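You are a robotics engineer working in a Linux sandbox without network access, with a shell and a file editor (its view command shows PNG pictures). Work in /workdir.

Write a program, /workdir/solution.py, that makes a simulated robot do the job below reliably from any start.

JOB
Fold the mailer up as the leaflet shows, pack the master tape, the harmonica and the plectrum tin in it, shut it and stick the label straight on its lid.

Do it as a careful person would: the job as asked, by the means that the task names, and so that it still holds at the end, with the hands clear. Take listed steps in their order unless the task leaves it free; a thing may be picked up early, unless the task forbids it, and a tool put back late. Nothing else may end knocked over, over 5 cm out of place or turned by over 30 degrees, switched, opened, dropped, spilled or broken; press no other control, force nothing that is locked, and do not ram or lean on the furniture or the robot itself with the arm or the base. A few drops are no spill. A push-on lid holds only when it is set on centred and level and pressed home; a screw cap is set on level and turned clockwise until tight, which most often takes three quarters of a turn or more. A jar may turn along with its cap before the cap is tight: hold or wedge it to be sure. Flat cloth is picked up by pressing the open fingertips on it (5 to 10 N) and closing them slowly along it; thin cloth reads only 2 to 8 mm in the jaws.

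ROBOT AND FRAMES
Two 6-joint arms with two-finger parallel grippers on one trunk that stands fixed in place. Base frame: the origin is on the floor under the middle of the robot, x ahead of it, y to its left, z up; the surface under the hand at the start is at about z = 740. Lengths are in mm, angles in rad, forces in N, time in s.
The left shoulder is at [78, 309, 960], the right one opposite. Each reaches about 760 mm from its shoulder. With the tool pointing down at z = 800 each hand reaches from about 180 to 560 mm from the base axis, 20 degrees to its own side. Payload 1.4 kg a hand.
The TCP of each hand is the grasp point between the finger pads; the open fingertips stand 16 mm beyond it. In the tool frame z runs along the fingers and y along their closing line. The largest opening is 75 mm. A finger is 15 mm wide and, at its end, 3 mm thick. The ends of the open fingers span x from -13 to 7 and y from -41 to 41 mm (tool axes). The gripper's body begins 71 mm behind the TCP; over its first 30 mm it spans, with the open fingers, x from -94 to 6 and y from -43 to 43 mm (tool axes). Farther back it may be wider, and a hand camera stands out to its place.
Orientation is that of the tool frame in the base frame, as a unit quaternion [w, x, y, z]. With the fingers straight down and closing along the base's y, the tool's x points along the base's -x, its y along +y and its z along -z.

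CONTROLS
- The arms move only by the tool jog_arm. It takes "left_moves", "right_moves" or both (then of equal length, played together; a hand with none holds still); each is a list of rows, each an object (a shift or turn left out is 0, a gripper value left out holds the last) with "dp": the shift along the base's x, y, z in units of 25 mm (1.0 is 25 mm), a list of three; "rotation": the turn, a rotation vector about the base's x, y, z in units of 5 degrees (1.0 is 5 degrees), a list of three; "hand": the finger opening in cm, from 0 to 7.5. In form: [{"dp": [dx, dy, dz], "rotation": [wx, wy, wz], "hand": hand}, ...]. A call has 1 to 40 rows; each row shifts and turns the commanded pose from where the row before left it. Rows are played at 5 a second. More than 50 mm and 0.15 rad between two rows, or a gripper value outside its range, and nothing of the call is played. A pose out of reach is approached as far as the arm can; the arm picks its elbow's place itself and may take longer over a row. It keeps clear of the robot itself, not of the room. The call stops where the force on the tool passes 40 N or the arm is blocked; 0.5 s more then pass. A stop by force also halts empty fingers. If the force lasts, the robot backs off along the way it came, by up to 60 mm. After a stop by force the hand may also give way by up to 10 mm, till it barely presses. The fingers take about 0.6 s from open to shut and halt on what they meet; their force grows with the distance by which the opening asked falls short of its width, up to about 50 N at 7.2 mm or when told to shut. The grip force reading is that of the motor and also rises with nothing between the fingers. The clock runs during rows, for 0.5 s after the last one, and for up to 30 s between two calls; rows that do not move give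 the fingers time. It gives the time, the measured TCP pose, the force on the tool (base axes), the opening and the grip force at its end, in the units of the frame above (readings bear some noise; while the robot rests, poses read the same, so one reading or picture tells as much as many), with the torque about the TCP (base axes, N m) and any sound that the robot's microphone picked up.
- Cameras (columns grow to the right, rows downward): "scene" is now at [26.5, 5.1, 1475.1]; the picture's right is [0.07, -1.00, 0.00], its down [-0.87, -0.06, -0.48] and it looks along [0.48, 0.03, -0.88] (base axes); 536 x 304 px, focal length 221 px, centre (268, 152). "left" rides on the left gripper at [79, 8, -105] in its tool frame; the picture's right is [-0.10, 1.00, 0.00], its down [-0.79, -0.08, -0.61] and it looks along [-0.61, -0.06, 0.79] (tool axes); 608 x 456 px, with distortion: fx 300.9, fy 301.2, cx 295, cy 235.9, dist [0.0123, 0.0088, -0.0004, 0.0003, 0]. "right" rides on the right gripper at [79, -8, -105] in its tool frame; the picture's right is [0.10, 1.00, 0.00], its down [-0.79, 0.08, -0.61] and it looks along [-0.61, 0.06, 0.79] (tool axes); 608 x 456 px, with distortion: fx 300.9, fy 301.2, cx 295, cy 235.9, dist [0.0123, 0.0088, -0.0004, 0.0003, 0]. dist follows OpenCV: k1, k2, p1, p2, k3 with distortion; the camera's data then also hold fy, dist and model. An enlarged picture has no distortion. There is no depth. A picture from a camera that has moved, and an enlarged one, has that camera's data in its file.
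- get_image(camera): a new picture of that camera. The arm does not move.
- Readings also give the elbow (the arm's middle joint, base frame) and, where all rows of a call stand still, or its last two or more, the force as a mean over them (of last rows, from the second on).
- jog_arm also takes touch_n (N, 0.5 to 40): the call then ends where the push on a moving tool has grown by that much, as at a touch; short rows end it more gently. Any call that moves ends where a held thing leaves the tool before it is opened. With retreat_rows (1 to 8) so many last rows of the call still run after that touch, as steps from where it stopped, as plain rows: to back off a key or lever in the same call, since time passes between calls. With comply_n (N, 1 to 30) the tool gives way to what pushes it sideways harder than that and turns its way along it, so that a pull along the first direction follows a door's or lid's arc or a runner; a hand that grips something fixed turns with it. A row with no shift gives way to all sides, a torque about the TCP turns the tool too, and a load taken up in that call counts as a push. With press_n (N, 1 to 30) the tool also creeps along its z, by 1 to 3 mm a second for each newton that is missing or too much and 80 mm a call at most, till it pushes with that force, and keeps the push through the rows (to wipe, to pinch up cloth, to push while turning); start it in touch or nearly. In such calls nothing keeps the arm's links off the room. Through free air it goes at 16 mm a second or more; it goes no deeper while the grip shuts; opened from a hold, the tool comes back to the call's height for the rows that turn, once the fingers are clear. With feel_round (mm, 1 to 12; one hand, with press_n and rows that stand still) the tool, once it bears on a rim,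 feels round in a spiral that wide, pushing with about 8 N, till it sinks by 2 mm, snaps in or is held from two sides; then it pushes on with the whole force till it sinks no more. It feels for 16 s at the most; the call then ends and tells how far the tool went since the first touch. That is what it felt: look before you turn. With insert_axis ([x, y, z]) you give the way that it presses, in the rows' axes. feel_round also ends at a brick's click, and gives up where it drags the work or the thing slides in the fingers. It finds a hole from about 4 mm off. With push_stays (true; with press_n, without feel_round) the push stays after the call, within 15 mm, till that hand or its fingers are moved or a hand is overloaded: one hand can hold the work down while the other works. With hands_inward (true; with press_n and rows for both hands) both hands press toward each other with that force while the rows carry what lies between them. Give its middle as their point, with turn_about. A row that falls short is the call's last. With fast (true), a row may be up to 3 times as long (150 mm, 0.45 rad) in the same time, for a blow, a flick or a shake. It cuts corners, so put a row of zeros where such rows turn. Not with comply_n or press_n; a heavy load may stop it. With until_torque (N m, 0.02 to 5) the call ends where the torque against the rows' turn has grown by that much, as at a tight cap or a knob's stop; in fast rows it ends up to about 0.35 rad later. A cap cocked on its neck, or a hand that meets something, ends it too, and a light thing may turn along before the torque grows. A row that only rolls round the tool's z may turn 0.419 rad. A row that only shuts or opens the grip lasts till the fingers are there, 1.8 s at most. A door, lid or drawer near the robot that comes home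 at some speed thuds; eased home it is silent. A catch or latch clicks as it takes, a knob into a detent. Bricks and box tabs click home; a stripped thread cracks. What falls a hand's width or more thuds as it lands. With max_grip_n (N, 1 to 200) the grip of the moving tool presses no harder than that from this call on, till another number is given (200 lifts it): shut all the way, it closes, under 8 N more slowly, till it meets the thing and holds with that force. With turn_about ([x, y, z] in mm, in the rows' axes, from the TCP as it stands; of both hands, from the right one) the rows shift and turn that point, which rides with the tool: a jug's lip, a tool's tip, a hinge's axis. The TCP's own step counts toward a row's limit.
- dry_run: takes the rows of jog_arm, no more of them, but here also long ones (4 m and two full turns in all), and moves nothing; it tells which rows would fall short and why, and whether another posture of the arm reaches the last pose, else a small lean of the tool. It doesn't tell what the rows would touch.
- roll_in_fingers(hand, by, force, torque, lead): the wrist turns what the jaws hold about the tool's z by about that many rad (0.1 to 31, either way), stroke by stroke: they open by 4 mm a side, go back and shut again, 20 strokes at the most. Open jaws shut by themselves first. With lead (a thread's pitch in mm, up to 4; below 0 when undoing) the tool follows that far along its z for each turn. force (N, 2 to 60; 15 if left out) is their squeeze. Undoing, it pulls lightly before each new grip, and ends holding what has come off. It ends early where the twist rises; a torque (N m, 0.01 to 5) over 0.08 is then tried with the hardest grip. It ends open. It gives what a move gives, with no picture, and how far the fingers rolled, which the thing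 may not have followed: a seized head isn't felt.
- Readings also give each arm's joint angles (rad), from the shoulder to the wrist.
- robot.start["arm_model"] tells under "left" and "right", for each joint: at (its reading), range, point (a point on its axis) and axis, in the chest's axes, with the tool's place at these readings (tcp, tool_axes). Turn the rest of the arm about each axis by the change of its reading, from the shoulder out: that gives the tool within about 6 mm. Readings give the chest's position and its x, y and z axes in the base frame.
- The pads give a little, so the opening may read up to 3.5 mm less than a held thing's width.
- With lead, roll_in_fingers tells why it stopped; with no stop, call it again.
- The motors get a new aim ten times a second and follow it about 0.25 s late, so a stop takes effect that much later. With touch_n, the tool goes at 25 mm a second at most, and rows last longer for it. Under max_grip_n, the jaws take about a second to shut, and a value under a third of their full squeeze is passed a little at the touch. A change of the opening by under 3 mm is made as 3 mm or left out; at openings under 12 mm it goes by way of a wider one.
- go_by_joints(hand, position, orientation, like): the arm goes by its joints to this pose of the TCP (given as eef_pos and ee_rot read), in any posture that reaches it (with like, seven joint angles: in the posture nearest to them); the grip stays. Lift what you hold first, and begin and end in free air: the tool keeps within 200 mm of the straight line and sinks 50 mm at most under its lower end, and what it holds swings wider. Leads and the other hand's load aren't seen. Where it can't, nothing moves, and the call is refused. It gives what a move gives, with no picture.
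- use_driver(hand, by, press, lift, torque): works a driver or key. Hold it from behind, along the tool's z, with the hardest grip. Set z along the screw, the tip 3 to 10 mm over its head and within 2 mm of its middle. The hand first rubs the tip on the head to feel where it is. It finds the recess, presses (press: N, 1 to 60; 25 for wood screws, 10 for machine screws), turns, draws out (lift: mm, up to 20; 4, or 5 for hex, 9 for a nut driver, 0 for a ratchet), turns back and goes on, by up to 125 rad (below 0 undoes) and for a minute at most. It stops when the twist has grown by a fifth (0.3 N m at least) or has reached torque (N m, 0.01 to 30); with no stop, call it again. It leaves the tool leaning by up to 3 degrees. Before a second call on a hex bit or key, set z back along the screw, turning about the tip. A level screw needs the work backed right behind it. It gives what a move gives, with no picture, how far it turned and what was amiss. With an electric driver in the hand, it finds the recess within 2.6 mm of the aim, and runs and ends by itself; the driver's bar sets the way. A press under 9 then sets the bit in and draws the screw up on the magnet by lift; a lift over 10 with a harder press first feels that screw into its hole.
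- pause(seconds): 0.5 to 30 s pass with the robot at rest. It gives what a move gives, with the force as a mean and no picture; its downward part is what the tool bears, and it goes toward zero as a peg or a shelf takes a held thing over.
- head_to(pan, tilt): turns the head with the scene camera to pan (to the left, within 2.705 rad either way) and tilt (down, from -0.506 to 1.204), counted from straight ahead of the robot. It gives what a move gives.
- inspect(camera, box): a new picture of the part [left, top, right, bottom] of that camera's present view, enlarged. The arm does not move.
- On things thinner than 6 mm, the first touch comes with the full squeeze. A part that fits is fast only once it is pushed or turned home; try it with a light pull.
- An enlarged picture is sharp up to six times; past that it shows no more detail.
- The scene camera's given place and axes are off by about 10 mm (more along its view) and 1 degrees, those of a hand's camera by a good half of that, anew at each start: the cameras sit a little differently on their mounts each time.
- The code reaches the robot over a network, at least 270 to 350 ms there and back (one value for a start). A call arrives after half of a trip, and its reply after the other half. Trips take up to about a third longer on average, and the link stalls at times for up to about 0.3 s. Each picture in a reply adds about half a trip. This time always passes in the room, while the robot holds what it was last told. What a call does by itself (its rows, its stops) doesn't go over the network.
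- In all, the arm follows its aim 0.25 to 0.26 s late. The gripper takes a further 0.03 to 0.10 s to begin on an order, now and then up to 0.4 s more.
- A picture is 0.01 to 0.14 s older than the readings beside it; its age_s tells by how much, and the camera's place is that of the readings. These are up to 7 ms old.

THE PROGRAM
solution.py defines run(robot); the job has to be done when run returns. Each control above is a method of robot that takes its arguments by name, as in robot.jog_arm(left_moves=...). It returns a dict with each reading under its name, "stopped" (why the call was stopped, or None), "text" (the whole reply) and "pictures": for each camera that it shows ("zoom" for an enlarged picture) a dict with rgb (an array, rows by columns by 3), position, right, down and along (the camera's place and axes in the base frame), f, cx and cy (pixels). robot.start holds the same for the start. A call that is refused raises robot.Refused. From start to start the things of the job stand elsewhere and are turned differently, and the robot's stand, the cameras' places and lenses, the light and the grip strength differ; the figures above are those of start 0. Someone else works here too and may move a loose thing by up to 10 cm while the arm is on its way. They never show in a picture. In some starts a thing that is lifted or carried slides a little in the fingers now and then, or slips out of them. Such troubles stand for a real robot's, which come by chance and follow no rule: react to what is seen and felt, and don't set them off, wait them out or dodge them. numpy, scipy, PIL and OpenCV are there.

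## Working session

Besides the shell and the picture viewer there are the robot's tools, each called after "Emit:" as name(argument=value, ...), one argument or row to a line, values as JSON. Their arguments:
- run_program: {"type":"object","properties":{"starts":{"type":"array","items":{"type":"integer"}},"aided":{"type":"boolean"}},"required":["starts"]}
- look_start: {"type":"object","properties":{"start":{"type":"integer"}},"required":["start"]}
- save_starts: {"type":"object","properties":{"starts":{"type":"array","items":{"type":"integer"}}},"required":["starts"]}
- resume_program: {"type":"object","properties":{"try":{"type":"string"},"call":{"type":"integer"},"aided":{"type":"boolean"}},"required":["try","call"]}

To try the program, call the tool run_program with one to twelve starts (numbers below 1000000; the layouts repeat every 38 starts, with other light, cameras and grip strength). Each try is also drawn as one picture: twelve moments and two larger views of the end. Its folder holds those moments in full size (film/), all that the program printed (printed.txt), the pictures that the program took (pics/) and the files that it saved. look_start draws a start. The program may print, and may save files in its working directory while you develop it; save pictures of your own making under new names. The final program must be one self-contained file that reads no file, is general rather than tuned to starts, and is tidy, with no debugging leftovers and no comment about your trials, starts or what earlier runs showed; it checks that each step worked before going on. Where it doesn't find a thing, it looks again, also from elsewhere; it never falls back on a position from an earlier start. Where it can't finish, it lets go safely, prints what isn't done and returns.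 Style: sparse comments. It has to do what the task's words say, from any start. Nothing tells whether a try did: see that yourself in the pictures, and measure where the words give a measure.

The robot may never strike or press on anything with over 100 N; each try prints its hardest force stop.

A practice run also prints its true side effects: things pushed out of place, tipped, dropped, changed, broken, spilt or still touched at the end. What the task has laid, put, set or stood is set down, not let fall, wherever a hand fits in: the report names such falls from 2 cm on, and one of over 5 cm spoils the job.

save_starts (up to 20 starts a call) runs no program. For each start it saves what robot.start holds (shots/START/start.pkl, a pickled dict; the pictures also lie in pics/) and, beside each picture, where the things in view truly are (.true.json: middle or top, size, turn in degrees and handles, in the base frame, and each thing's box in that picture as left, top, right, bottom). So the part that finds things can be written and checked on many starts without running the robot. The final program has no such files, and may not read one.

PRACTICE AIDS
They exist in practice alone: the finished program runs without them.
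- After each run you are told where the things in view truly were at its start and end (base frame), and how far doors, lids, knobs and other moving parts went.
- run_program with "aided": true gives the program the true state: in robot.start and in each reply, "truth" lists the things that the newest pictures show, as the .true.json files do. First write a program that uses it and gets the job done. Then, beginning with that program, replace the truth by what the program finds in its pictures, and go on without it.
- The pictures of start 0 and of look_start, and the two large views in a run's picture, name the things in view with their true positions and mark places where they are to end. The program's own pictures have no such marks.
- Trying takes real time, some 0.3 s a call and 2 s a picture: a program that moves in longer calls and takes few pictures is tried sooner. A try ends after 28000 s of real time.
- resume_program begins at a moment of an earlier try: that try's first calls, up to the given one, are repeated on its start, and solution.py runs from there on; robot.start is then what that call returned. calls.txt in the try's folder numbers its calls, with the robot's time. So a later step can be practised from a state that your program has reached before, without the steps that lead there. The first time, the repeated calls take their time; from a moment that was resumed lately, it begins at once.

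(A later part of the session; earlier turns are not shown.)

```bash
cd /workdir; cat lid.py; cat rig.py
```

```text
from task import *


def lid_frame(m):
    """At the lid's hinge: x to the right, y along the lid, z toward its inner side."""
    return m.T @ panel_poses(m.angles)['lid'] @ pose((0, 127.2, .5))


def lid_grasp(m, back=0):
    way = np.array([np.cos(np.radians(25)), -np.sin(np.radians(25)), 0])
    return placed(lid_frame(m), np.array([-55, 48, 0]) - back * way, tool_axes(way, (0, -1, 0)))


def pinch_lid(rig, m):
    L = rig.left
    go(rig, m, L, lid_grasp(m, 95), 45, rest=1)
    confirm(rig, m)
    rig.move({L: lid_grasp(m)}, speed=15, rest=1)
    rig.grip(L, 0, 4)
    log('lid pinch', L.opening, rig.angles())
    check_pinch(L, 'lid')


def fold_tuck(rig, m):
    L, R = rig.arms
    F = lid_frame(m) @ pose((0, 110, 0))

    def at(angle, r=52, behind=2, x=25):
        y, _, z = polar(angle, r, 0, behind)
        return tip_pose(apply(F, (x, y, z)), hand_axes(R, np.interp(angle, (0, 90), (45, 30)),
                                                       np.interp(angle, (0, 45, 90, 130), (4, 4, 20, 45)), 20), (6, 0, 16))

    def push(angle, force):
        y, _, z = polar(angle + 90, force)
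        return F[:3, :3] @ (0, y, z)
    go(rig, m, R, at(0, 58, 15, 105), 0)
    rig.move({R: at(0, 52, 14)}, speed=15)
    steps = [(0, 0), (14, 3), (30, 5), (48, 5), (68, 4), (88, 4), (106, 4)]
    rig.lead(R, [(at(angle), push(angle, force)) for angle, force in steps], L, speed=9)
    rig.move({R: R.aim}, rest=15)
    log('tuck', rig.angles())
    rig.move({R: [at(85), at(60), at(45), at(35, 80, 20)]}, push={R: [push(85, 1), 0 * UP], L: 0 * UP}, speed=15)
    m.angles['tuck'] = 61
    log('tuck', rig.angles())


def fold_wing(rig, m, a, give):
    """Fold a wing in; its crease gives forward by up to so many mm."""
    way, other = -a.side, rig.arms[a is rig.left]

    def at(angle, r=44, behind=2, u=62):
        lean, twist, spin = (np.interp(angle, (0, 30, 60, 115, 154), v)
                             for v in ((64, 64, 62, 62, 66), (14, 36, 34, 30, 34), (0, 0, -3, -17, -26)))
        x, _, z = polar(angle, r, 0, behind + max(0, twist - angle) * .4)
        F = lid_frame(m) @ pose((0, 0, give * np.interp(angle, (0, 25, 95, 125, 155), (0, .85, 1, .3, -.8))))
        return tip_pose(apply(F, ((72.3 + x) * way, u, z)), side_frame(m, a)[:3, :3] @ flap_axes(lean, twist, spin, way), (6, 0, 16))

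    def push(angle, force):
        x, _, z = polar(angle + 82, force)
        return lid_frame(m)[:3, :3] @ (x * way, 0, z)
    go(rig, m, a, at(0, 95, 12, 80), 0)
    rig.move({a: [at(0, 80, 12, 70), at(0, 44, 8)]}, speed=15)
    steps = [(0, 0), (12, 1.5), (28, 2.5), (45, 3), (70, 3.5), (95, 3.5), (120, 3.5), (140, 3.5), (156, 3.5)]
    brace = other.push
    rig.move({a: [at(angle) for angle, _ in steps]},
             push={a: [push(*s) for s in steps], other: [brace - .7 * push(*s) for s in steps]}, speed=8, rest=20)
    log('wing', rig.angles())
    rig.move({a: [at(120), at(95), at(70), at(30, 90, 0, 70)]}, push={a: [push(120, 1), 0 * UP], other: brace}, speed=15)
    m.angles['wing' + a.hand[0].upper()] = 85
    log('wing', rig.angles())


def hold_wall_top(rig, m, a):
    """One fingertip presses on the side wall's top; the other, against its outer face, keeps it on the rim."""
    def at(x, z):
        return placed(side_frame(m, a), (x, 8 * a.side, z), flap_axes(50, 5, 0, -a.side), (1, -a.side * 4.5, 16))
    go(rig, m, a, at(25, 90), 9, rest=1)
    confirm(rig, m)
    rig.move({a: [at(10, 73), at(-5, 73)]}, speed=6, rest=1)
    rig.move({a: at(-5, 71)}, push={a: DOWN * 18}, rest=1)
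    log('top', rig.angles())


def shut_lid(rig, m):
    """With the jaws over the lid's front edge, one finger brings the lid down and the other steers the tuck flap in."""
    L = rig.left

    def point(angle, r, behind=0.):
        z, _, y = polar(angle, r, 0, behind)
        return np.array([0, -y, z])

    def jaws(tip, lean, y):
        return placed(m.T, tip + (5, 58, 72.5), rx(np.radians(lean)) @ ry(-.7) @ tool_axes(DOWN, (-1, 0, 0)), (5, y, 16))

    def on_tuck(lid, tuck, lean, r, on_flap, on_lid=0):
        return (jaws(point(lid, 110) + point(lid + tuck, r, 2), lean, -24),
                m.T[:3, :3] @ (point(lid + tuck + 90, on_flap) + point(lid + 90, on_lid)))

    def on_lid(lid, u, lean, force):
        return jaws(point(lid, u, 2), lean, 24), m.T[:3, :3] @ point(lid + 90, force)
    steps = [on_tuck(0, 38, 22, 35, 0), on_tuck(0, 61, 16, 33, 0), on_tuck(5, 72, 10, 33, .8),
             on_tuck(9, 86, 5, 33, 2), on_tuck(8, 97, 0, 33, 2.7), on_tuck(7, 106, 0, 35, 3),
             on_tuck(15, 109, 2, 40, 2.8, 1.5), on_tuck(22, 111, 4, 41, 2.8, 2.5), on_tuck(30, 112, 7, 41, 2.8, 2.8),
             on_tuck(38, 113, 10, 41, 2.8, 3), on_tuck(45, 114, 14, 40, 2.8, 3), on_tuck(52, 114, 17, 39, 2.8, 3),
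             on_tuck(59, 114, 20, 37, 2.8, 3), on_tuck(66, 114, 24, 35, 2.8, 3), on_tuck(71, 114, 26, 33, 2.8, 3)]
    go(rig, m, L, pose(m.T[:3, :3] @ (-20, 0, 20)) @ steps[0][0], 48)
    rig.lead(L, steps, speed=8, spin=4)
    steps = [on_lid(73, 76, 12, 3.5), on_lid(81, 82, 3, 4), on_lid(90, 88, -3, 6)]
    for T, push in steps:
        rig.move({L: T}, push={L: push}, speed=8, spin=4)
        log(apply(L.at, TIP) - apply(L.aim, TIP), rig.angles())
    rig.move({}, push={L: DOWN * 9}, rest=15)
    log(rig.angles())
    m.angles.update(lid=90, tuck=88, wingL=90, wingR=90)
    let_go(rig, L, raised(L.aim, 70))
    log(rig.angles())
import re
from arm import *
from scipy.optimize import least_squares
from scipy.spatial import cKDTree

DOWN = np.array([0, 0, -1.])
UP = -DOWN
BODY = np.array([155, 850.])
BULK = np.array([(84, 0, -119, 28), (-41, 0, -54, 80.)])
LEVER = np.array([450, 450, 380, 250, 200, 100.])


class Failed(Exception):
    pass


def log(*a):
    pass


def body_room(T):
    """How far a hand is from where the robot would stop it for its own body."""
    return ((apply(T, BULK[:, :3])[:, ::2] - BODY).max(1) - BULK[:, 3]).min()


class Rig:
    """Motion and pictures, in a frame in which the table top is level at z = TABLE."""

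    def __init__(self, robot):
        self.robot, self.reply = robot, robot.start
        self.left, self.right = self.arms = [Arm(h, robot.start) for h in HANDS]
        self.head = View(robot.start['pictures']['scene'])
        self.head_fix, self.woods, self.things, self.empty = np.eye(4), {}, {}, {}
        self.clicks, self.tray_home, self.working = 0, None, self.right

    def call(self, name, **arguments):
        try:
            reply = getattr(self.robot, name)(**arguments)
        except self.robot.Refused as refusal:
            raise Failed(refusal)
        self.clicks += str(reply.get('heard')).count('click')
        return reply

    def move(self, goals, speed=30, spin=7, grip=None, push=None, rest=0, **options):
        """Lead the arms through lists of true poses, openings and fingertip forces; speed and spin are mm and degrees a row."""
        grip, push = grip or {}, push or {}
        goals = {a: [g] if isinstance(g, np.ndarray) else list(g) for a, g in goals.items()}
        for a in (*grip, *push):
            goals.setdefault(a, [a.aim])
        forces = {a: np.reshape(push.get(a, a.push), (-1, 3)).astype(float) for a in goals}
        paths, pushes, marks = {a: [] for a in goals}, {a: [] for a in goals}, [0]
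        for i in range(max(map(len, goals.values()))):
            legs = {a: (g[min(i, len(g) - 1)], forces[a][min(i, len(forces[a]) - 1)]) for a, g in goals.items()}
            n = int(np.ceil(max(max(*np.array(gap(a.aim, T)) / (speed, spin), np.linalg.norm(F - a.push) / 4, .5)
                                for a, (T, F) in legs.items()) - 1e-6))
            for a, (T, F) in legs.items():
                paths[a] += [between(a.aim, T, (k + 1) / n) for k in range(n)]
                pushes[a] += [a.push + (F - a.push) * (k + 1) / n for k in range(n)]
                a.aim, a.push = T, F
            marks.append(marks[-1] + n)
        openings = {a: np.interp(range(marks[-1] + 1), marks, [a.grip, *g]) if np.ndim(g) else [g] for a, g in grip.items()}
        for a in grip:
            a.grip = openings[a][-1]
        return self.play({a: a.rows(paths[a], pushes[a]) for a in goals}, openings, max(rest, any(map(np.ndim, grip.values()))), **options)

    def play(self, plans, openings, rest=0, **options):
        """Send commanded poses and openings to the robot. After a harmless halt the rest is sent anew."""
        count, shortfall, jolts = max(map(len, plans.values())), 0, 0
        still = [a for a in self.arms if all(gap(a.command, T)[0] < 1 for T in plans.get(a, ()))]
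        steps = [{a: (p[min(i, count - 1)], openings[a][i] if i < len(openings.get(a, ())) else None) for a, p in plans.items()}
                 for i in range(count + rest)]
        widths, places = {}, {a: a.at for a in self.arms if a not in plans}
        while steps:
            rows, marks = {a: [] for a in steps[0]}, []
            for i, step in enumerate(steps):
                n = int(max(max(np.array(gap(a.command, T)) / (49, 8.5)) for a, (T, _) in step.items())) + 1
                if len(marks) + n > 40:
                    break
                for a in rows:
                    T, width = step.get(a, (a.command, None))
                    row = {'dp': ((T[:3, 3] - a.command[:3, 3]) / 25 / n).round(5).tolist(),
                           'rotation': (np.degrees(rotvec(T[:3, :3] @ a.command[:3, :3].T)) / 5 / n).round(5).tolist()}
                    rows[a] += [row if width is None else dict(row, hand=float(np.clip(width, 0, 75)) / 10)] * n
                    a.command = T
                marks += [(i, [a.command for a in self.arms])] * n
            self.reply = self.call('jog_arm', **{a.hand + '_moves': r for a, r in rows.items()}, **options)
            stopped = self.reply['stopped'] or ''
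            short = re.findall(r'(left|right) hand out of reach.*row (\d+):.*short by ([\d.]+) mm', self.reply['text'])
            shortfall += sum(float(mm) + 3 for *_, mm in short)
            ends = [int(row) for row in re.findall(r'in row (\d+)', stopped) + [row for _, row, _ in short]]
            last, commands = marks[min([len(marks), *ends]) - 1]
            for a, T in zip(self.arms, commands):
                a.command = read_pose(self.reply, a.hand) if stopped else T
                a.lost |= bool(stopped or short)
                a.read(self.reply)
            jolt = 'force' in stopped and any(a.hand + ' hand' in stopped and np.linalg.norm(a.felt) < 28 for a in still)
            jolts += jolt
            harmless = not stopped or jolt or 'held thing left' in stopped and not any(len(a.load) for a in self.arms)
            if not harmless or jolts > 2:
                self.give_up(stopped)
            if shortfall > 25:
                self.give_up('a hand could not get to its aim')
            if any(gap(a.at, T)[0] > 20 for a, T in places.items()):
                self.give_up('the hand that held the mailer has slipped')
            widths.update({a: width for step in steps[:last + 1] for a, (_, width) in step.items() if width is not None})
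            steps = steps[last + (not stopped):]
            if stopped:
                steps[0] = {a: (steps[0].get(a, (T,))[0], widths.get(a)) for a, T in zip(self.arms, commands)}

    def give_up(self, reason):
        for a in self.arms:
            a.aim, a.way, a.push = a.at, np.zeros(6), np.zeros(3)
        raise Failed(reason)

    def resync(self, a):
        """In free air: give the arm an absolute aim, so that its commanded pose is known again."""
        T = read_pose(self.reply, a.hand)
        x, y, z, w = Rot.from_matrix(T[:3, :3]).as_quat()
        self.reply = self.call('go_by_joints', hand=a.hand, position=T[:3, 3].tolist(), orientation=[w, x, y, z],
                               like=list(self.reply[a.hand + '_joint angles']))
        a.command, a.lost = T, False
        a.read(self.reply)

    def swing(self, goals, **options):
        """Go straight in joint space."""
        paths = {}
        for a, T in goals.items():
            q0, q1 = ik(a.hand, a.aim)[0], ik(a.hand, T)[0]
            paths[a] = [chain(a.hand, q0 + (q1 - q0) * t)[2] for t in np.linspace(0, 1, 5)[1:]]
        return self.move(paths, **{'speed': 45, 'spin': 8, **options})

    def travel(self, a, goal, obstacles, opening=None, **options):
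        """Go through free air, round the obstacles and the other arm."""
        if a.lost:
            self.resync(a)
        self.working, other = a, self.arms[a is self.left]
        tree = cKDTree(np.vstack([obstacles, arm_points(other.hand, ik(other.hand, other.aim)[0], other.opening)]))
        width = max(a.opening, opening or 0)
        stops = [ik(a.hand, T)[0] for T in (a.aim, goal)]

        def room(q):
            T = chain(a.hand, q)[2]
            p = np.vstack([arm_points(a.hand, q, width), apply(T, a.load)])
            return min(tree.query(p, distance_upper_bound=40)[0].min(), p[:, 2].min() - TABLE,
                       (p[:, ::2] - BODY).max(1).min(), body_room(T) + 12)

        def span(p, q):
            return np.linalg.norm((p - q) * LEVER)
        ends = [(q, room(q)) for q in stops]

        def roomy(q, wanted):
            return room(q) > min(wanted, *(r - 4 + span(q, end) / 8 for end, r in ends))

        @lru_cache(None)
        def clear(i, j, wanted):
            way = np.linspace(stops[i], stops[j], int(span(stops[i], stops[j]) / 20) + 2)[1:-1]
            return all(roomy(q, wanted) for q in np.roll(way, len(way) // 2, 0))
        dice = np.random.default_rng(0)
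        for wanted in (35, 35, 35, 24, 24, 14, 14, 6):
            routes = sorted(((0, i, j, 1) for i in range(len(stops)) for j in range(len(stops))),
                            key=lambda r: sum(span(stops[i], stops[j]) for i, j in zip(r, r[1:])))
            route = next((r for r in routes if all(clear(*sorted(r[k:k + 2]), wanted) for k in (0, 2, 1))), None)
            if route:
                break
            for _ in range(50):
                q = (stops[0] + (stops[1] - stops[0]) * np.clip(dice.uniform(-.3, 1.3), 0, 1)
                     + dice.normal(size=6) * dice.uniform(20, 130) / LEVER.clip(250))
                if min((q - Q_LOW).min(), (Q_HIGH - q).min(), q[2] - .4) > .09 and roomy(q, wanted + 3):
                    stops.append(q)
        else:
            raise Failed('the %s arm found no free way' % a.hand)
        way = [q for i, j in zip(route, route[1:]) if i != j
               for q in np.linspace(stops[i], stops[j], int(span(stops[i], stops[j]) / 80) + 2)[1:]]
        log('travel', a.hand, route, wanted, len(stops), round(sum(span(stops[i], stops[j]) for i, j in zip(route, route[1:]))), [round(min(r, 99)) for _, r in ends])
        return self.move({a: [chain(a.hand, q)[2] for q in way]}, grip=None if opening is None else {a: opening},
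                         **{'speed': 42, 'spin': 8, **options})

    def grip(self, a, opening, rest=3, **options):
        a.grip = opening
        self.play({a: [a.command]}, {a: [opening]}, rest, **options)

    def lead(self, a, steps, brace=None, most=4., stray=22, **options):
        """Go through (pose, expected force) steps, and learn from each miss what force the work really takes. A bracing arm pushes back."""
        extra = np.zeros(3)
        for T, push in steps:
            for _ in range(3):
                self.move({a: T}, push={a: push + extra, **({brace: -push - extra} if brace else {})}, rest=1, **options)
                miss = apply(T, TIP) - apply(a.at, TIP)
                log('lead', miss, extra, self.angles())
                if np.linalg.norm(miss) > stray:
                    raise Failed('the %s hand was held off its way' % a.hand)
                extra = extra + .6 * np.linalg.solve(a.compliance(a.q) + np.eye(3), miss)
                extra *= most / max(np.linalg.norm(extra), most)
                if np.linalg.norm(miss) < 6:
                    break

    def look(self, camera, box=None):
        if box is None:
            reply = self.call('get_image', camera=camera)
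        else:
            reply = self.call('inspect', camera=camera, box=[float(b) for b in box])
        view = View(next(iter(reply['pictures'].values())))
        if camera == 'scene':
            view.T = view.T @ self.head_fix
        else:
            a = self.arms[HANDS.index(camera)]
            view.T = a.at @ a.lens()
        hidden = np.zeros(view.size[::-1], np.uint8)
        parts = [block((100, 168), (-350, 350), (TABLE, 855))] * (camera == 'scene')
        for a in self.arms:
            hand = [apply(a.at, p) for p in hand_parts(a.opening)]
            parts += hand[:-3] if a.hand == camera else hand + a.links()
        for p in parts:
            if apply(inv(view.T), p)[:, 2].min() > 5:
                cv2.fillConvexPoly(hidden, cv2.convexHull(view.project(p).clip(-5e3, 5e3).astype(np.int32)), 1)
        view.hidden = cv2.dilate(hidden, np.ones((9, 9), np.uint8))
        if camera not in self.woods:
            self.woods[camera] = view.wood_tint(grid((360, -450), (760, 450), 8, TABLE))
        view.wood = self.woods[camera]
        return view

    def turn_head(self, pan, tilt):
        self.call('head_to', pan=pan, tilt=tilt)
        self.head = self.look('scene')
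        return self.head

    def zoom(self, points, margin=10):
        """An enlarged picture from the head that holds these points."""
        uv = self.head.project(np.array(points))
        lo, hi = uv.min(0) - margin, uv.max(0) + margin
        return self.look('scene', [*np.maximum(lo, 0), *np.minimum(hi, self.head.size)])


def grid(lo, hi, step, z):
    X, Y = np.meshgrid(np.arange(lo[0], hi[0], step), np.arange(lo[1], hi[1], step))
    return np.stack([X, Y, np.full(X.shape, z)], -1)


def level(x, y, yaw, z=TABLE):
    return pose((x, y, z), rz(np.radians(yaw)))


def yaw_of(T):
    return np.degrees(np.arctan2(T[1, 0], T[0, 0]))


def wrap(angle, period=360):
    return (angle + period / 2) % period - period / 2


def park_pose(a):
    return pose((250, 420 * a.side, 1000), tool_axes(DOWN, (-1, 0, 0)))
```

```bash
cd /workdir; cat task.py
```

```text
from cal import *

ROLL = [(22, 52, 40, 1), (45, 48, 74, 1), (70, 37, 74, 1.5), (90, 28, 68, 2),
        (112, 17, 58, 2), (135, 10, 46, 2), (158, 4, 29, 1), (178, 0, 11, 0)]


def hold(rig, a, T, force=16):
    rig.move({a: raised(T, 14)}, speed=20)
    rig.move({a: [T, T]}, push={a: [DOWN * 0, DOWN * force]}, speed=6, rest=1)


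def let_go(rig, a, *then):
    rig.move({a: [a.aim, raised(a.aim, 8), *then]}, push={a: [DOWN * 2, DOWN * 0]}, speed=20)


def flap_normal(F, angle):
    return F[:3, :3] @ polar(angle + 90, 1)


def over_edge(F, way, reach, y):
    return placed(F, (reach + 10, y, 70), flap_axes(9, -10, 7, way), EDGE * (1, way, 1))


def get_under(rig, a, F, way, reach, y, angle):
    """Press a fingertip against the edge of a flat flap, then twist it: friction lifts the flap and the tip's corner gets under it."""
    tip, inward = EDGE * (1, way, 1), -F[:3, 0]

    def at(x, z, lean, twist=-10, spin=7):
        return placed(F, (x, y, z), flap_axes(lean, twist, spin, way), tip)

    def felt():
        x, _, z = apply(inv(F) @ a.at, tip)
        return np.hypot(x, z), z
    if angle > 10:
        return rig.move({a: at(reach + 5, 25, 42, 25, 2)}, speed=15)
    for lean, low in ((13, -3), (9, -1.5), (16, -3), (11, -5), (5, -3), (13, -1.5)):
        rig.move({a: at(reach + 11, 16, lean)}, speed=20)
        rig.move({a: [at(reach + 9, z, lean) for z in (8, low)]}, push={a: [0 * UP, DOWN]}, speed=5)
        rig.move({a: at(reach - 3, low, lean)}, push={a: 3 * inward + 1.5 * DOWN}, rest=1)
        r, table = felt()
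        if abs(r - reach) < 10 and abs(table) < 7:
            rig.move({a: at(r, table, lean)}, push={a: 5.5 * inward + 1.5 * DOWN}, rest=1)
            r, table = felt()
            steps = [(3, lean, 2, 7), (6.5, lean, 16, 7), (10.5, lean, 30, 5), (13.5, 19, 30, 2), (17.5, 28, 28, 2)]
            rig.move({a: [at(np.sqrt(r * r - z * z), table + z, *turns) for z, *turns in steps]}, push={a: 5.5 * inward}, speed=6, spin=6)
            log('under', r - reach, table, felt()[0] - r, rig.angles())
            if felt()[0] > r - 9:
                return rig.move({a: at(np.sqrt(r * r - 32 * 32), 32, 42, 25, 2)}, push={a: 4.5 * inward}, speed=6, spin=6)
        log('no edge', r - reach, table)
        rig.move({a: [raised(a.aim, 6), at(reach + 15, 35, lean)]}, push={a: 0 * UP}, speed=15)
    raise Failed('a flap could not be lifted')


def sweep(rig, a, F, way, steps, **options):
    """Push a flap round its crease; a step is (angle, radius, place along the crease, lean, twist, force)."""
    poses = [placed(F, polar(angle, r, y, 2), flap_axes(lean, twist, 0, way)) for angle, r, y, lean, twist, _ in steps]
    rig.move({a: poses}, push={a: [flap_normal(F, s[0]) * s[5] for s in steps]}, **options)
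    log('sweep', steps[-1], rig.angles())


def fold_back_wall(rig, m):
    L, R = rig.arms
    F = crease(m.T, 0, 56.5, 90)
    rest = tip_pose(apply(m.T, (0, -12, 2)), hand_axes(L, 55))
    go(rig, m, L, raised(rest, 70), 0)
    go(rig, m, R, over_edge(F, 1, 245, 5), 0)
    confirm(rig, m)
    hold(rig, L, rest, 18)
    get_under(rig, R, F, 1, 245, 5, m.angles.get('back', 0))
    sweep(rig, R, F, 1, [(14, 234, 5, 58, 22, 0), (24, 228, 5, 68, 20, 0), (36, 220, 5, 70, 15, 1),
                         (50, 212, 5, 72, 15, 1), (63, 200, 5, 72, 15, 1)], speed=16)
    sweep(rig, R, F, 1, [(63, 130, 5, 72, 15, 1), (66, 62, 5, 68, 15, 3), (90, 60, 5, 56, 15, 5),
                         (115, 60, 5, 48, 15, 7), (141, 60, 5, 42, 15, 10)], speed=12, rest=85)
    sweep(rig, R, F, 1, [(115, 60, 5, 48, 15, 3), (90, 60, 5, 56, 15, 0), (60, 70, 5, 62, 15, 0), (40, 140, 5, 55, 15, 0)], speed=15)
    let_go(rig, L, raised(rest, 70))
    m.angles['back'] = 84


def fold_front_wall(rig, m):
    """Rock the blank back by its standing lid to get a finger under the front wall, then fold that."""
    L, R = rig.arms
    F, B = crease(m.T, 0, -56.5, -90), crease(m.T, 0, 56.5, 90)
    rest = tip_pose(apply(m.T, (35, 13, 2)), hand_axes(R, 3, 24))

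    def lid(turned, r=220):
        return placed(B, polar(m.angles['back'] + turned, r, -25, -3), flap_axes(4, 22, 0, 1))

    def edge(r, z, lean=18):
        return placed(F, (r, -28, z), flap_axes(lean, 20, 0, -1))
    go(rig, m, L, edge(84, 50), 0)
    go(rig, m, R, lid(9, 270), 0)
    confirm(rig, m)
    rig.move({R: lid(9), L: edge(84, 9)}, speed=20)
    rig.move({R: lid(-33)}, speed=10, rest=2)
    log('rocked', rig.angles())
    rig.move({L: edge(55, 9, 36)}, speed=10, spin=5)
    rig.move({R: [lid(0), lid(9, 270)]}, speed=12)
    m.angles['back'] -= 14
    go(rig, m, R, pose(m.T[:3, :3] @ (10, -22, 60)) @ rest)
    hold(rig, R, rest, 14)
    log('held', rig.angles())
    sweep(rig, L, F, -1, [(22, 57, -28, 46, 20, 2), (45, 57, -25, 52, 20, 3), (65, 56, -22, 52, 10, 3.5),
                          (90, 56, -22, 53, 0, 4), (115, 56, -22, 54, 0, 6), (141, 56, -22, 55, 0, 10)], speed=10, rest=85)
    sweep(rig, L, F, -1, [(115, 56, -22, 54, 0, 3), (90, 56, -22, 50, 0, 0), (60, 70, -22, 40, 0, 0), (60, 130, -22, 25, 0, 0)], speed=15)
    m.angles['front'] = 82
    stand_by(rig, m, L)
    let_go(rig, R, pose(m.T[:3, :3] @ (20, -5, 95)) @ rest)


def check_pinch(a, name):
    if not .8 < a.opening < 7:
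        raise Failed('the %s hand missed the %s' % (a.hand, name))


def carry(rig, m, path):
    """Slide the mailer along by its front wall."""
    R = rig.right
    F = crease(m.T, 0, -56.5, -90)
    grasp = inv(m.T) @ placed(F, polar(m.angles['front'], 44, 40), flap_axes(3, 26, 0, -1))
    above = pose(-45 * grasp[:3, 2]) @ grasp
    go(rig, m, R, m.T @ above, 40, rest=1)
    confirm(rig, m)
    rig.move({R: m.T @ grasp}, speed=12, rest=1)
    rig.grip(R, 0, 3)
    log('pinch', R.opening, rig.angles())
    check_pinch(R, 'front wall')
    rig.move({R: [B @ grasp for B in path]}, speed=15, spin=5, rest=1)
    m.T = path[-1]
    rig.grip(R, 36, 2)
    rig.move({R: m.T @ above})


def side_frame(m, a):
    """The crease of the side wall on this arm's side; y runs toward the lid on the right, toward the front on the left."""
    return crease(m.T, -83.3 * a.side, 0, 90 + 90 * a.side)


def fold_ear(rig, m, a, end):
    F, way = side_frame(m, a), -a.side
    wall = m.angles['back' if end > 0 else 'front']
    root = 56.5 + 18 / np.tan(np.radians(wall))

    def at(angle, r=37, behind=3):
        x, _, y = polar(angle, r, 0, behind)
        turns = ((53, 53, 50, 48), (15, 17, 27, 34), (0, -3, -17, -26)) if end > 0 else ((55,) * 4, (11, 18, 18, 5), (0,) * 4)
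        lean, twist, spin = (np.interp(angle, (0, 60, 115, 154), v) for v in turns)
        return placed(F, (x - 3.3, (root - y) * end * way, 17), flap_axes(lean, twist, spin, way),
                      (6 if end > 0 else np.interp(angle, (60, 120), (-4, 6)), 0, 16))

    def push(angle, force):
        x, _, y = polar(angle + 90, force)
        return F[:3, :3] @ (x, -y * end * way, 0)
    clear = 16 if end > 0 else 24
    go(rig, m, a, raised(at(0, 85, clear), 25), 0)
    rig.move({a: [at(0, 70, clear), at(0, 39, clear - 6)]}, speed=15)
    steps = [(0, 0), (20, 1), (45, 1.6), (70, 1.8), (95, 2), (120, 2.2), (154, 2.3)]
    rig.move({a: [at(angle) for angle, _ in steps]}, push={a: [push(*s) for s in steps]}, speed=9, rest=20)
    log('ear', rig.angles())
    rig.move({a: [at(120), at(95), at(70), raised(at(30, 80, 0), 15)]}, push={a: [push(120, 1), push(95, 0)]}, speed=15)


def fold_ears(rig, m, a):
    for end, name in ((-1, 'fear'), (1, 'bear')):
        if name + a.hand[0].upper() not in m.angles:
            fold_ear(rig, m, a, end)
            m.angles[name + a.hand[0].upper()] = 82


def front_grasp(m, a, back=0):
    angle = m.angles['front']
    return backed(placed(crease(m.T, 0, -56.5, -90), polar(angle, 46, -30 * a.side), flap_axes(min(90 - angle, 3), 42, 0, a.side)), back)


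def hold_front(rig, m, a, force):
    """Pinch the front wall, hold it upright and press the mailer on the table by it."""
    go(rig, m, a, front_grasp(m, a, 55), 36, rest=1)
    confirm(rig, m)
    rig.move({a: front_grasp(m, a)}, speed=12, rest=1)
    rig.grip(a, 0, 3)
    check_pinch(a, 'front wall')
    m.angles['front'] = 88
    rig.move({a: front_grasp(m, a)}, push={a: DOWN * force}, speed=4, rest=1)
    log('front pinch', a.opening, rig.angles())


def release(rig, a, opening, back):
    rig.move({}, push={a: 0 * UP}, grip={a: opening}, rest=2)
    rig.move({a: backed(a.aim, back)}, speed=20)


def side_wall(a, *angles):
    return {name + a.hand[0].upper(): angle for name, angle in zip(('outer', 'top', 'inner', 'fear', 'bear'), angles)}


def side_angles(m, a):
    return [m.angles.get(name, 0) for name in side_wall(a, 0, 0, 0)]


def roll_side_wall(rig, m, a):
    """Stand the wall up, then let one finger roll its inner half over while the other backs the outer half."""
    F, way, (outer, top, inner) = side_frame(m, a), -a.side, side_angles(m, a)
    y, m.clicks = -14 * way, rig.clicks

    def jaws(angle, lean, opening, _):
        ridge = polar(90, 71) + polar(90 + angle / 2, 6.8)
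        return placed(F, ridge + polar(90 + angle, 50, y, 1.5), flap_axes(lean, 25, 0, way), (1, way * opening / 2, 16))
    steps = ROLL
    if top + inner < 40:
        go(rig, m, a, over_edge(F, way, 145.4, 0), 0)
        get_under(rig, a, F, way, 145.4, 0, outer)
        sweep(rig, a, F, way, [(28, 134, 0, 58, 24, .5), (48, 128, y, 62, 22, .8),
                               (70, 124, y, 60, 22, 1), (90, 121, y, 54, 25, 1)], speed=14)
    else:
        steps = steps[2:]
        go(rig, m, a, pose(100 * F[:3, 0]) @ jaws(*steps[0]), 74)
    rig.move({a: [jaws(*s) for s in steps]}, grip={a: [s[2] for s in steps]}, push={a: [DOWN * s[3] for s in steps]}, speed=7, spin=4)
    log('rolled', a.opening, rig.angles())
    rig.grip(a, 0, 4)
    log('squeezed', a.opening, rig.angles())
    if a.opening < 5:
        raise Failed('the %s wall is not in the jaws' % a.hand)


def astride(m, a, z, lean=0):
    """The jaws over this arm's side wall, tilted so that the gripper's rail comes down on its top."""
    return placed(side_frame(m, a), (-3.4, -16 * a.side, z), flap_axes(lean, 41, 0, -a.side), (6, 0, 16))


def latch_side_wall(rig, m, a):
    """Squeeze the wall together, then press its top flat and rock the hand until both tabs have clicked."""
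    def latched():
        return rig.clicks >= m.clicks + 2
    for _ in range(3):
        rig.grip(a, 25, 2)
        rig.move({a: astride(m, a, 22)}, push={a: 0 * UP}, speed=8, rest=1)
        rig.grip(a, 0, 4)
        log('again', a.opening, rig.angles())
        rig.grip(a, 0, 2, max_grip_n=3)
        a.contact = RAIL
        rig.move({a: astride(m, a, 14)}, push={a: DOWN * 6}, speed=5)
        for lean in (0, -4, -8, -8) * 4:
            rig.move({a: astride(m, a, 9, lean)}, push={a: DOWN * 18}, speed=5, rest=3)
            log('latch', lean, a.opening, rig.clicks - m.clicks, rig.angles())
            if latched():
                break
        rig.move({a: astride(m, a, 9)}, push={a: DOWN * 12}, grip={a: 0}, rest=3, max_grip_n=200)
        if latched():
            m.angles.update(side_wall(a, 90, 90, 90, 90, 90), front=87, back=86)
            m.latched.append(a.hand)
            m.doubts = []
            return
    raise Failed('the %s wall did not click home' % a.hand)


def make_side_wall(rig, m, a):
    outer, top, _ = side_angles(m, a)
    m.doubts = [side_wall(a, *angles) for angles in ((0, 0, 0), (40, 0, 0), (48, 0, 75), (52, 35, 70), (90, 90, 90))]
    if min(outer, top) < 60:
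        roll_side_wall(rig, m, a)
    else:
        take_wall(rig, m, a)
    latch_side_wall(rig, m, a)


def over_wall(m, a):
    return pose(m.T[:3, :3] @ (0, -55, 90)) @ astride(m, a, 14)


def take_wall(rig, m, a):
    go(rig, m, a, over_wall(m, a), 34, rest=1)
    confirm(rig, m)
    rig.move({a: astride(m, a, 14)}, speed=12, rest=1)
    rig.grip(a, 0, 4)
    a.contact = RAIL


def leave_wall(rig, m, a):
    rig.move({a: astride(m, a, 14)}, push={a: 0 * UP}, speed=8)
    a.contact = TIP
    rig.grip(a, 34, 2)
    rig.move({a: over_wall(m, a)}, speed=20)


def shift_by_wall(rig, m, a, goal):
    if a.contact is not RAIL:
        take_wall(rig, m, a)
    rig.move({a: astride(m, a, 11)}, push={a: 0 * UP})
    m.T = goal
    rig.move({a: astride(m, a, 11)}, speed=12, spin=4)
    rig.move({a: astride(m, a, 9)}, push={a: DOWN * 13}, rest=1)


def straighten_back(rig, m, a, x=-10):
    """Push the back wall upright from behind."""
    F, way = side_frame(m, a), -a.side

    def at(angle, x=x, lean=76, twist=7):
        y, _, z = polar(angle, 48, 0, 1.5)
        return placed(F, (x, (56.5 + y) * way, z), flap_axes(lean, twist, 4, way), (6, 0, 16))
    start = m.angles['back'] - 21
    go(rig, m, a, at(start, 45, 62, 16), 0)
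    rig.move({a: [at(start, 15), at(start), at(80), at(94)]}, push={a: [0 * UP, 0 * UP, -m.T[:3, 1], -2.5 * m.T[:3, 1]]}, speed=8, rest=8)
    log('straight', rig.angles())
    rig.move({a: [at(85), at(76), at(68)]}, push={a: [-m.T[:3, 1], 0 * UP]}, speed=4)
    rig.move({a: [at(68, 15), at(68, 45, 62, 16)]}, speed=15)
    m.angles['back'] = 83
    log('straight', rig.angles())
```

```bash
cd /workdir; cat cal.py; cat rr.py; cat mont.py; cat devrun.py; cat dev.py
```

```text
from plan import *


def calibrate_head(rig, m):
    """Fit the head camera and the flat blank to each other."""
    box, uv = m.T, rig.head.project(m.points())
    lo, hi = np.maximum(uv.min(0) - 8, 0), np.minimum(uv.max(0) + 8, rig.head.size)
    mid = (lo[1] + hi[1]) / 2
    views = [rig.look('scene', (lo[0], top, hi[0], bottom)) for top, bottom in ((lo[1], mid), (mid, hi[1]))]
    x, _, good, total = fit(views, lambda x: (box @ level(*x[:3], 0), {}, [v.T @ nudge(x[3:]) for v in views]),
                            [30, 30, 10, 6, 6, 10, .7, .7, .7], (30, 20, 12, 8, 5, 3, 3))
    log('head', x, good, total)
    if good < .6 * total or good < 150:
        return False
    rig.head_fix, rig.head.T, m.T = rig.head_fix @ nudge(x[3:]), rig.head.T @ nudge(x[3:]), box @ level(*x[:3], 0)
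    return True


def viewing_pose(target, distance, R):
    return pose(np.array(target) - R @ (np.array([79, 0, -105]) + distance * np.array([-.61, 0, .79])), R)


def sight_blank(rig, a, box):
    view = rig.look(a.hand)
    A = view.T @ inv(a.mount)
    x, C, good, total = fit([view], lambda x: (box, {}, [A @ nudge(x) @ a.mount]), [12] * 3 + [4] * 3,
                            (40, 30, 20, 10, 6, 4, 3, 3) if len(a.sightings) < 2 else (24, 14, 8, 4, 3, 3))
    log('sight', a.hand, x, good, total)
    if good > .6 * total and good > 90:
        a.sightings.append((a.q, a.slack, A @ nudge(x), np.linalg.cholesky(C + np.diag([.3] * 3 + [.07] * 3) ** 2)))
        refit_arm(a)


def sight_fingers(rig, a):
    """Find the open fingertips in the hand's own picture: that ties the camera to them."""
    view = rig.look(a.hand, (165, 160, 425, 290))
    points, ways = [], []
    for s in (-1, 1):
        edge = (np.array([(6, 5.7, -6), (6, 2.5, 14.5), (6, 0, 16), (-4, 0, 16), (-24, 0, -4)]) + (0, a.opening / 2, 0)) * (1, s, 1)
        for i, n in ((0, 8), (2, 4), (3, 8)):
            points += [edge[i] + (edge[i + 1] - edge[i]) * t for t in np.linspace(.2, .8, n)]
            ways += [unit(edge[i + 1] - edge[i]) * s] * n
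    points, ways = np.array(points), np.array(ways)
    light, x = np.log(view.smooth.mean(-1) + 6), np.zeros(6)

    def pixels(x, p=points):
        return view.project(p, a.mount @ nudge(x * MODEL_SIGMA[12:18]))

    def misses(x):
        return np.sum((pixels(x) - seen) * n, 1)
    for reach in (36, 24, 14, 8, 4, 4):
        uv = pixels(x)
        d = pixels(x, points + ways) - uv
        n = d[:, ::-1] * (-1, 1) / np.linalg.norm(d, axis=1, keepdims=True)
        steps = np.arange(-reach - 2, reach + 2.1, .5)
        profile = view.sample(light, uv[:, None] + steps[:, None] * n[:, None])
        rise = np.minimum(profile[:, 6:-2] - profile[:, 2:-6], 1) * (profile[:, :-8] < view.wood[2] - .35)
        seen, keep = uv + steps[4:-4][rise.argmax(1), None] * n, rise.max(1) > .12
        for _ in range(3):
            weights = keep / (2 + 8 * (misses(x) / reach) ** 2)
            x = least_squares(lambda x: np.r_[misses(x) * weights, x], x).x
    keep &= np.abs(misses(x)) < 2.5
    log('fingers', a.hand, x * MODEL_SIGMA[12:18], keep.sum(), len(keep))
    if keep.mean() > .8:
        a.fingers = (view.f, view.c, points[keep], seen[keep], n[keep])
        a.model[12:18] = x * MODEL_SIGMA[12:18]


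def refit_arm(a):
    def errors(y):
        m = MODEL_MEAN + y * MODEL_SIGMA
        out = [y]
        if a.fingers:
            f, c, points, seen, n = a.fingers
            p = apply(inv(a.lens(m)), points)
            out.append(np.sum((p[:, :2] / p[:, 2:] * f + c - seen) * n, 1) / 4)
        for q, way, seen, L in a.sightings:
            E = inv(seen) @ a.true_pose(q, way, m) @ a.lens(m) @ inv(a.mount)
            out.append(np.linalg.solve(L, np.r_[E[:3, 3], np.degrees(rotvec(E[:3, :3]))]))
        return np.concatenate(out)
    before = a.at
    result = least_squares(errors, (a.model - MODEL_MEAN) / MODEL_SIGMA, loss='soft_l1', f_scale=2.5, max_nfev=6)
    a.model = MODEL_MEAN + result.x * MODEL_SIGMA
    a.aim = a.at @ inv(before) @ a.aim


def calibrate_arm(rig, m, a):
    """Look at the flat blank from many postures and fit the arm's errors."""
    centre, tree = apply(m.T, (0, 30, 0)), cKDTree(obstacles(rig))
    away = unit(centre - (60, 300 * a.side, TABLE))
    a.sightings = []
    for lean, tilt, roll, distance in ((0, 0, 0, 300), (10, 30, -50, 240), (-35, 20, -80, 230), (-40, -30, 10, 200),
                                       (0, -35, 70, 230), (-25, 10, 95, 220), (5, 40, 30, 230), (-5, -10, -30, 190),
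                                       (-45, 35, 40, 210), (-20, -35, -70, 230)):
        for shrink, short in sorted(product((1, .8, .6, .4), (0, 50, 100, 150, 200)), key=lambda o: o[1] / 240 - o[0]):
            R = rz(np.arctan2(away[1], away[0])) @ rot((0, 1, 0), lean * shrink) @ rot((1, 0, 0), tilt * shrink) @ rot(UP, roll * shrink)
            T = viewing_pose(centre - short * away, distance, R @ tool_axes(DOWN, (-1, 0, 0)))
            T[2, 3] += max(0, TABLE + 110 - apply(T, hand_points(0))[:, 2].min())
            if room_at(tree, a, T, margin=30) > 15 and (T[:3, :3] @ (-.61, 0, .79))[2] < -.55:
                go(rig, m, a, T, 0 if a.fingers else 75, rest=1)
                if not a.fingers:
                    sight_fingers(rig, a)
                sight_blank(rig, a, m.T)
                break
    go(rig, m, a, park_pose(a), rest=1)
    refit_arm(a)
    log('arm', a.hand, len(a.sightings), a.model[:18])
    return len(a.sightings) >= 5


def refine(m, views, free, slop):
    k = 3 + len(free)

    def state(x):
        angles = {**m.angles, **{n: m.angles.get(n, 0) + d for n, d in zip(free, x[3:])}}
        return m.T @ level(*x[:3], 0), angles, [v.T @ nudge(x[k + 6 * i:]) for i, v in enumerate(views)]
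    loose = [s for i in range(len(views)) for s in ([1.5] * 3 + [.4] * 3 if i else [1] * 3 + [.1] * 3)]
    x, _, good, total = fit(views, state, [*slop, *free.values(), *loose], (30, 20, 12, 7, 4, 3))
    m.T, m.angles, _ = state(x)
    log('locate', m.T[:2, 3], yaw_of(m.T), {n: round(m.angles[n]) for n in free}, 'moved', x[:3], good, total)
    return good / max(total, 40)


def sight_mailer(rig, guesses, free, slop, hands):
    """The guess that fits new pictures best, and the share of its outline that shows in them."""
    views = [rig.zoom(np.vstack([g.points() for g in guesses])), *map(rig.look, hands)]
    return max(((g, refine(g, views, free, slop)) for g in guesses), key=lambda o: o[1])


def locate(rig, m, free=None, slop=(8, 8, 3), hands=HANDS, rivals=(), least=.5):
    """Fit the mailer's place and the angles of the free panels, which may also stand as in the rivals. Returns how far it was off."""
    for reach, turn in ((0, 0), (150, 60), (300, 180)):
        start = Mailer(m.T, m.angles)
        if reach:
            seek(rig.look('scene'), start, reach, turn)
        seen, share = sight_mailer(rig, [Mailer(start.T, {**m.angles, **r}) for r in ({}, *rivals)], free or {}, slop, hands)
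        if share > (.5 if reach else least):
            moved = seen.distance(m.T)
            m.T, m.angles = seen.T, seen.angles
            log('   truth', rig.truth.get('mailer', {}).get('centre'), rig.truth.get('mailer', {}).get('yaw'), rig.angles())
            return moved
    raise Failed('the mailer could not be made out')


def confirm(rig, m):
    """With the hands poised over it, the mailer has to be where it was."""
    if not isinstance(rig, Rehearsal):
        seen, share = sight_mailer(rig, [Mailer(m.T, m.angles)], {}, (8, 8, 3), HANDS)
        if share < .35 or seen.distance(m.T) > 18:
            raise Failed('the mailer is no longer where it was')


def slide(rig, m, end, poses):
    for a, p in poses.items():
        go(rig, m, a, raised(p[0], 70), 0, rest=1)
    confirm(rig, m)
    drag(rig, poses)
    m.T = end
    stand_by(rig, m, *poses)
    locate(rig, m, slop=(20, 20, 8))


def slide_blank(rig, m, goal):
    slide(rig, m, *press_spots(rig, m, slide_path(rig, m, goal)))


def slide_by_floor(rig, m, goal):
    path = [m.T, *slide_path(rig, m, goal)[:7]]
    touch = inv(m.T) @ tip_pose(apply(m.T, (0, -5, 2)), hand_axes(rig.left, 42))
    slide(rig, m, path[-1], {rig.left: [T @ touch for T in path]})
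import sys,pickle,glob
from dev2 import *
d=rundir(sys.argv[1]); rec=pickle.load(open(d+'/rec.pkl','rb')); a,b=int(sys.argv[2]),int(sys.argv[3]); hs=sys.argv[4] if len(sys.argv)>4 else 'lr'
for r in rec:
    if a<=r['n']<=b:
        print(r['n'],round(r['t']),*[f"| {h} tip{apply(x['at'],TIP).round().astype(int)} e{(apply(x['at'],TIP)-apply(x['aim'],TIP)).round().astype(int)} lag{np.degrees(x['lag']).round(1)} F{x['felt'].round().astype(int)} p{x['push'].round().astype(int)}" for h,x in zip('lr',r['arms']) if h in hs])
import sys,pickle
from PIL import Image, ImageDraw
def montage(ims,cols,w,out,labels=None):
    h=max(int(w*i.height/i.width) for i in ims)
    M=Image.new('RGB',(cols*w,h*((len(ims)+cols-1)//cols)))
    for k,i in enumerate(ims):
        j=i.resize((w,int(w*i.height/i.width)),Image.LANCZOS)
        if labels: ImageDraw.Draw(j).text((3,3),str(labels[k]),fill='yellow')
        M.paste(j,((k%cols)*w,(k//cols)*h))
    M.save(out)
if __name__=='__main__':
    import glob
    import os; d='runs/'+sys.argv[1]; d=d if os.path.isdir(d) else sorted(glob.glob(d+'*'))[-1]
    fs=sorted(f for f in glob.glob(d+'/pics/*.png') if '/000_' not in f)
    cols=int(sys.argv[2]); w=int(sys.argv[3])
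    if len(sys.argv)>4:
        sel=eval(f'list(range({len(fs)}))[{sys.argv[4]}]') if ':' in sys.argv[4] else [int(x) for x in sys.argv[4].split(',')]
    else: sel=list(range(len(fs)))
    montage([Image.open(fs[i]) for i in sel],cols,w,'view/a.png',[f'{i} '+fs[i].split('/')[-1][:-4] for i in sel]); print(d,len(fs))
import sys, traceback
from dev2 import *
import see, room, plan, cal, task, lid, pack, label, job
from job import *
for mod in (see, room, plan, cal, task, lid, pack, label, job): mod.log=log
TAGS='look back front right left tape harmonica tin tray flaps wing shut label'.split()
def main(robot, resume=None, until=None, steps=None, tries=None):
    if resume:
        g,e=DevRig.restore(robot,*resume); m=e['m']; first=TAGS.index(resume[1])+1
    else:
        g=DevRig(robot); m=Mailer(level(*MIDDLE,0)); first=0
    todo=[(f.__name__,f) for f in steps] if steps else list(zip(TAGS,job.STEPS.values()))[first:TAGS.index(until)+1 if until else None]
    try:
        for tag,f in todo:
            log('==',tag)
            if not attempt(g,m,f): log('GAVE UP'); break
            g.checkpoint(tag,m=m)
    except Exception: log('CRASH',traceback.format_exc())
    finally: g.dump()
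def which(robot, cands):
    """pick the (run, tag, ...) whose checkpoint matches robot.start"""
    def miss(c):
        d,_=pickle.load(open(rundir(c[0])+f'/cp_{c[1]}.pkl','rb'))
        return sum(np.abs(np.subtract(d['reply'][k],robot.start[k])).sum() for k in ('time','left_eef_pos','right_eef_pos'))
    return min(cands,key=miss)
import pickle, time, os
from kin import *
np.set_printoptions(precision=1, suppress=True, linewidth=200)
HANDS = ('left', 'right')

def log(*a):
    with open('log.txt', 'a') as f: print(*a, file=f)

def meas(r, h):
    w = r[h + '_ee_rot']
    return pose(r[h + '_eef_pos'], Rot.from_quat([*w[1:], w[0]]).as_matrix())

def between(A, B, t):
    return pose(A[:3, 3] + t * (B[:3, 3] - A[:3, 3]), turn(t * rotvec(B[:3, :3] @ A[:3, :3].T)) @ A[:3, :3])

class Bot:
    def __init__(self, robot):
        self.robot = robot; self.r = robot.start; self.rec = []
        self.cmd = {h: meas(self.r, h) for h in HANDS}
        self.truth = {t['name']: t for t in self.r.get('truth', [])}
    def at(self, h): return meas(self.r, h)
    def q(self, h): return np.delete(self.r[h + '_joint angles'], 2)
    def force(self, h): return np.array(self.r.get(h + '_mean force', self.r[h + '_wrist_force']))
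    def note(self, kind, r, **k):
        self.rec.append(dict(kind=kind, r={a: b for a, b in r.items() if a != 'pictures'}, state={a: b for a, b in self.r.items() if a != 'pictures'}, cmd={h: self.cmd[h].copy() for h in HANDS}, **k))
        for t in r.get('truth', []): self.truth[t['name']] = t
    def save(self): pickle.dump(self.rec, open('rec.pkl', 'wb'))
    def go(self, left=None, right=None, v=30, w=7, gl=None, gr=None, wait=0, **k):
        paths = {h: ([p] if isinstance(p, np.ndarray) else list(p)) for h, p in (('left', left), ('right', right)) if p is not None}
        grip = {'left': gl, 'right': gr}
        for h in HANDS:
            if grip[h] is not None and h not in paths: paths[h] = [self.cmd[h]]
        n = max(len(p) for p in paths.values())
        rows = {h: [] for h in paths}
        for i in range(n):
            goal = {h: p[min(i, len(p) - 1)] for h, p in paths.items()}
            m = max(1, *[int(np.ceil(max(np.linalg.norm(goal[h][:3, 3] - self.cmd[h][:3, 3]) / v, np.degrees(np.linalg.norm(rotvec(goal[h][:3, :3] @ self.cmd[h][:3, :3].T))) / w) - 1e-6)) for h in paths])
            for h in paths:
                A, B = self.cmd[h], goal[h]
                row = dict(dp=((B[:3, 3] - A[:3, 3]) / m / 25).tolist(), rotation=(np.degrees(rotvec(B[:3, :3] @ A[:3, :3].T)) / m / 5).tolist())
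                if grip[h] is not None: row['hand'] = grip[h] / 10
                rows[h] += [row] * m
                self.cmd[h] = B.copy()
        for h in rows: rows[h] += [{}] * wait
        total = len(next(iter(rows.values())))
        for a in range(0, total, 40):
            self.r = self.robot.jog_arm(**{h + '_moves': rows[h][a:a + 40] for h in rows}, **k)
            self.note('go', self.r)
            if self.r['stopped']:
                log('STOPPED', self.r['stopped'])
                for h in rows: self.cmd[h] = self.at(h)
                break
        return self.r
    def show(self, h, tag=''):
        A, C = self.at(h), self.cmd[h]
        log(f"{tag} t={self.r['time']} {h} at {A[:3,3]} err {A[:3,3]-C[:3,3]} rot {np.degrees(rotvec(A[:3,:3]@C[:3,:3].T))} dq {np.degrees(self.q(h)-ik(h,C)[0])} F {self.force(h)} open {self.r[h+'_opening']} gf {self.r[h+'_grip_force']}")
    def pic(self, cam, box=None, tag=''):
        r = self.robot.get_image(camera=cam) if box is None else self.robot.inspect(camera=cam, box=[float(b) for b in box])
        p = next(iter(r['pictures'].values()))
        self.note('pic', r, pic=p, cam=cam, tag=tag)
        return p
    def angles(self):
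        return {n[7:]: t['now'] for n, t in self.truth.items() if 'now' in t}

def look_pose(target, dist, z, x):
    """Tool pose whose camera looks at target from dist."""
    R = tool_axes(z, x)
    return pose(np.array(target) - R @ (np.array([79, 0, -105]) + dist * np.array([-.61, 0, .79])), R)
```

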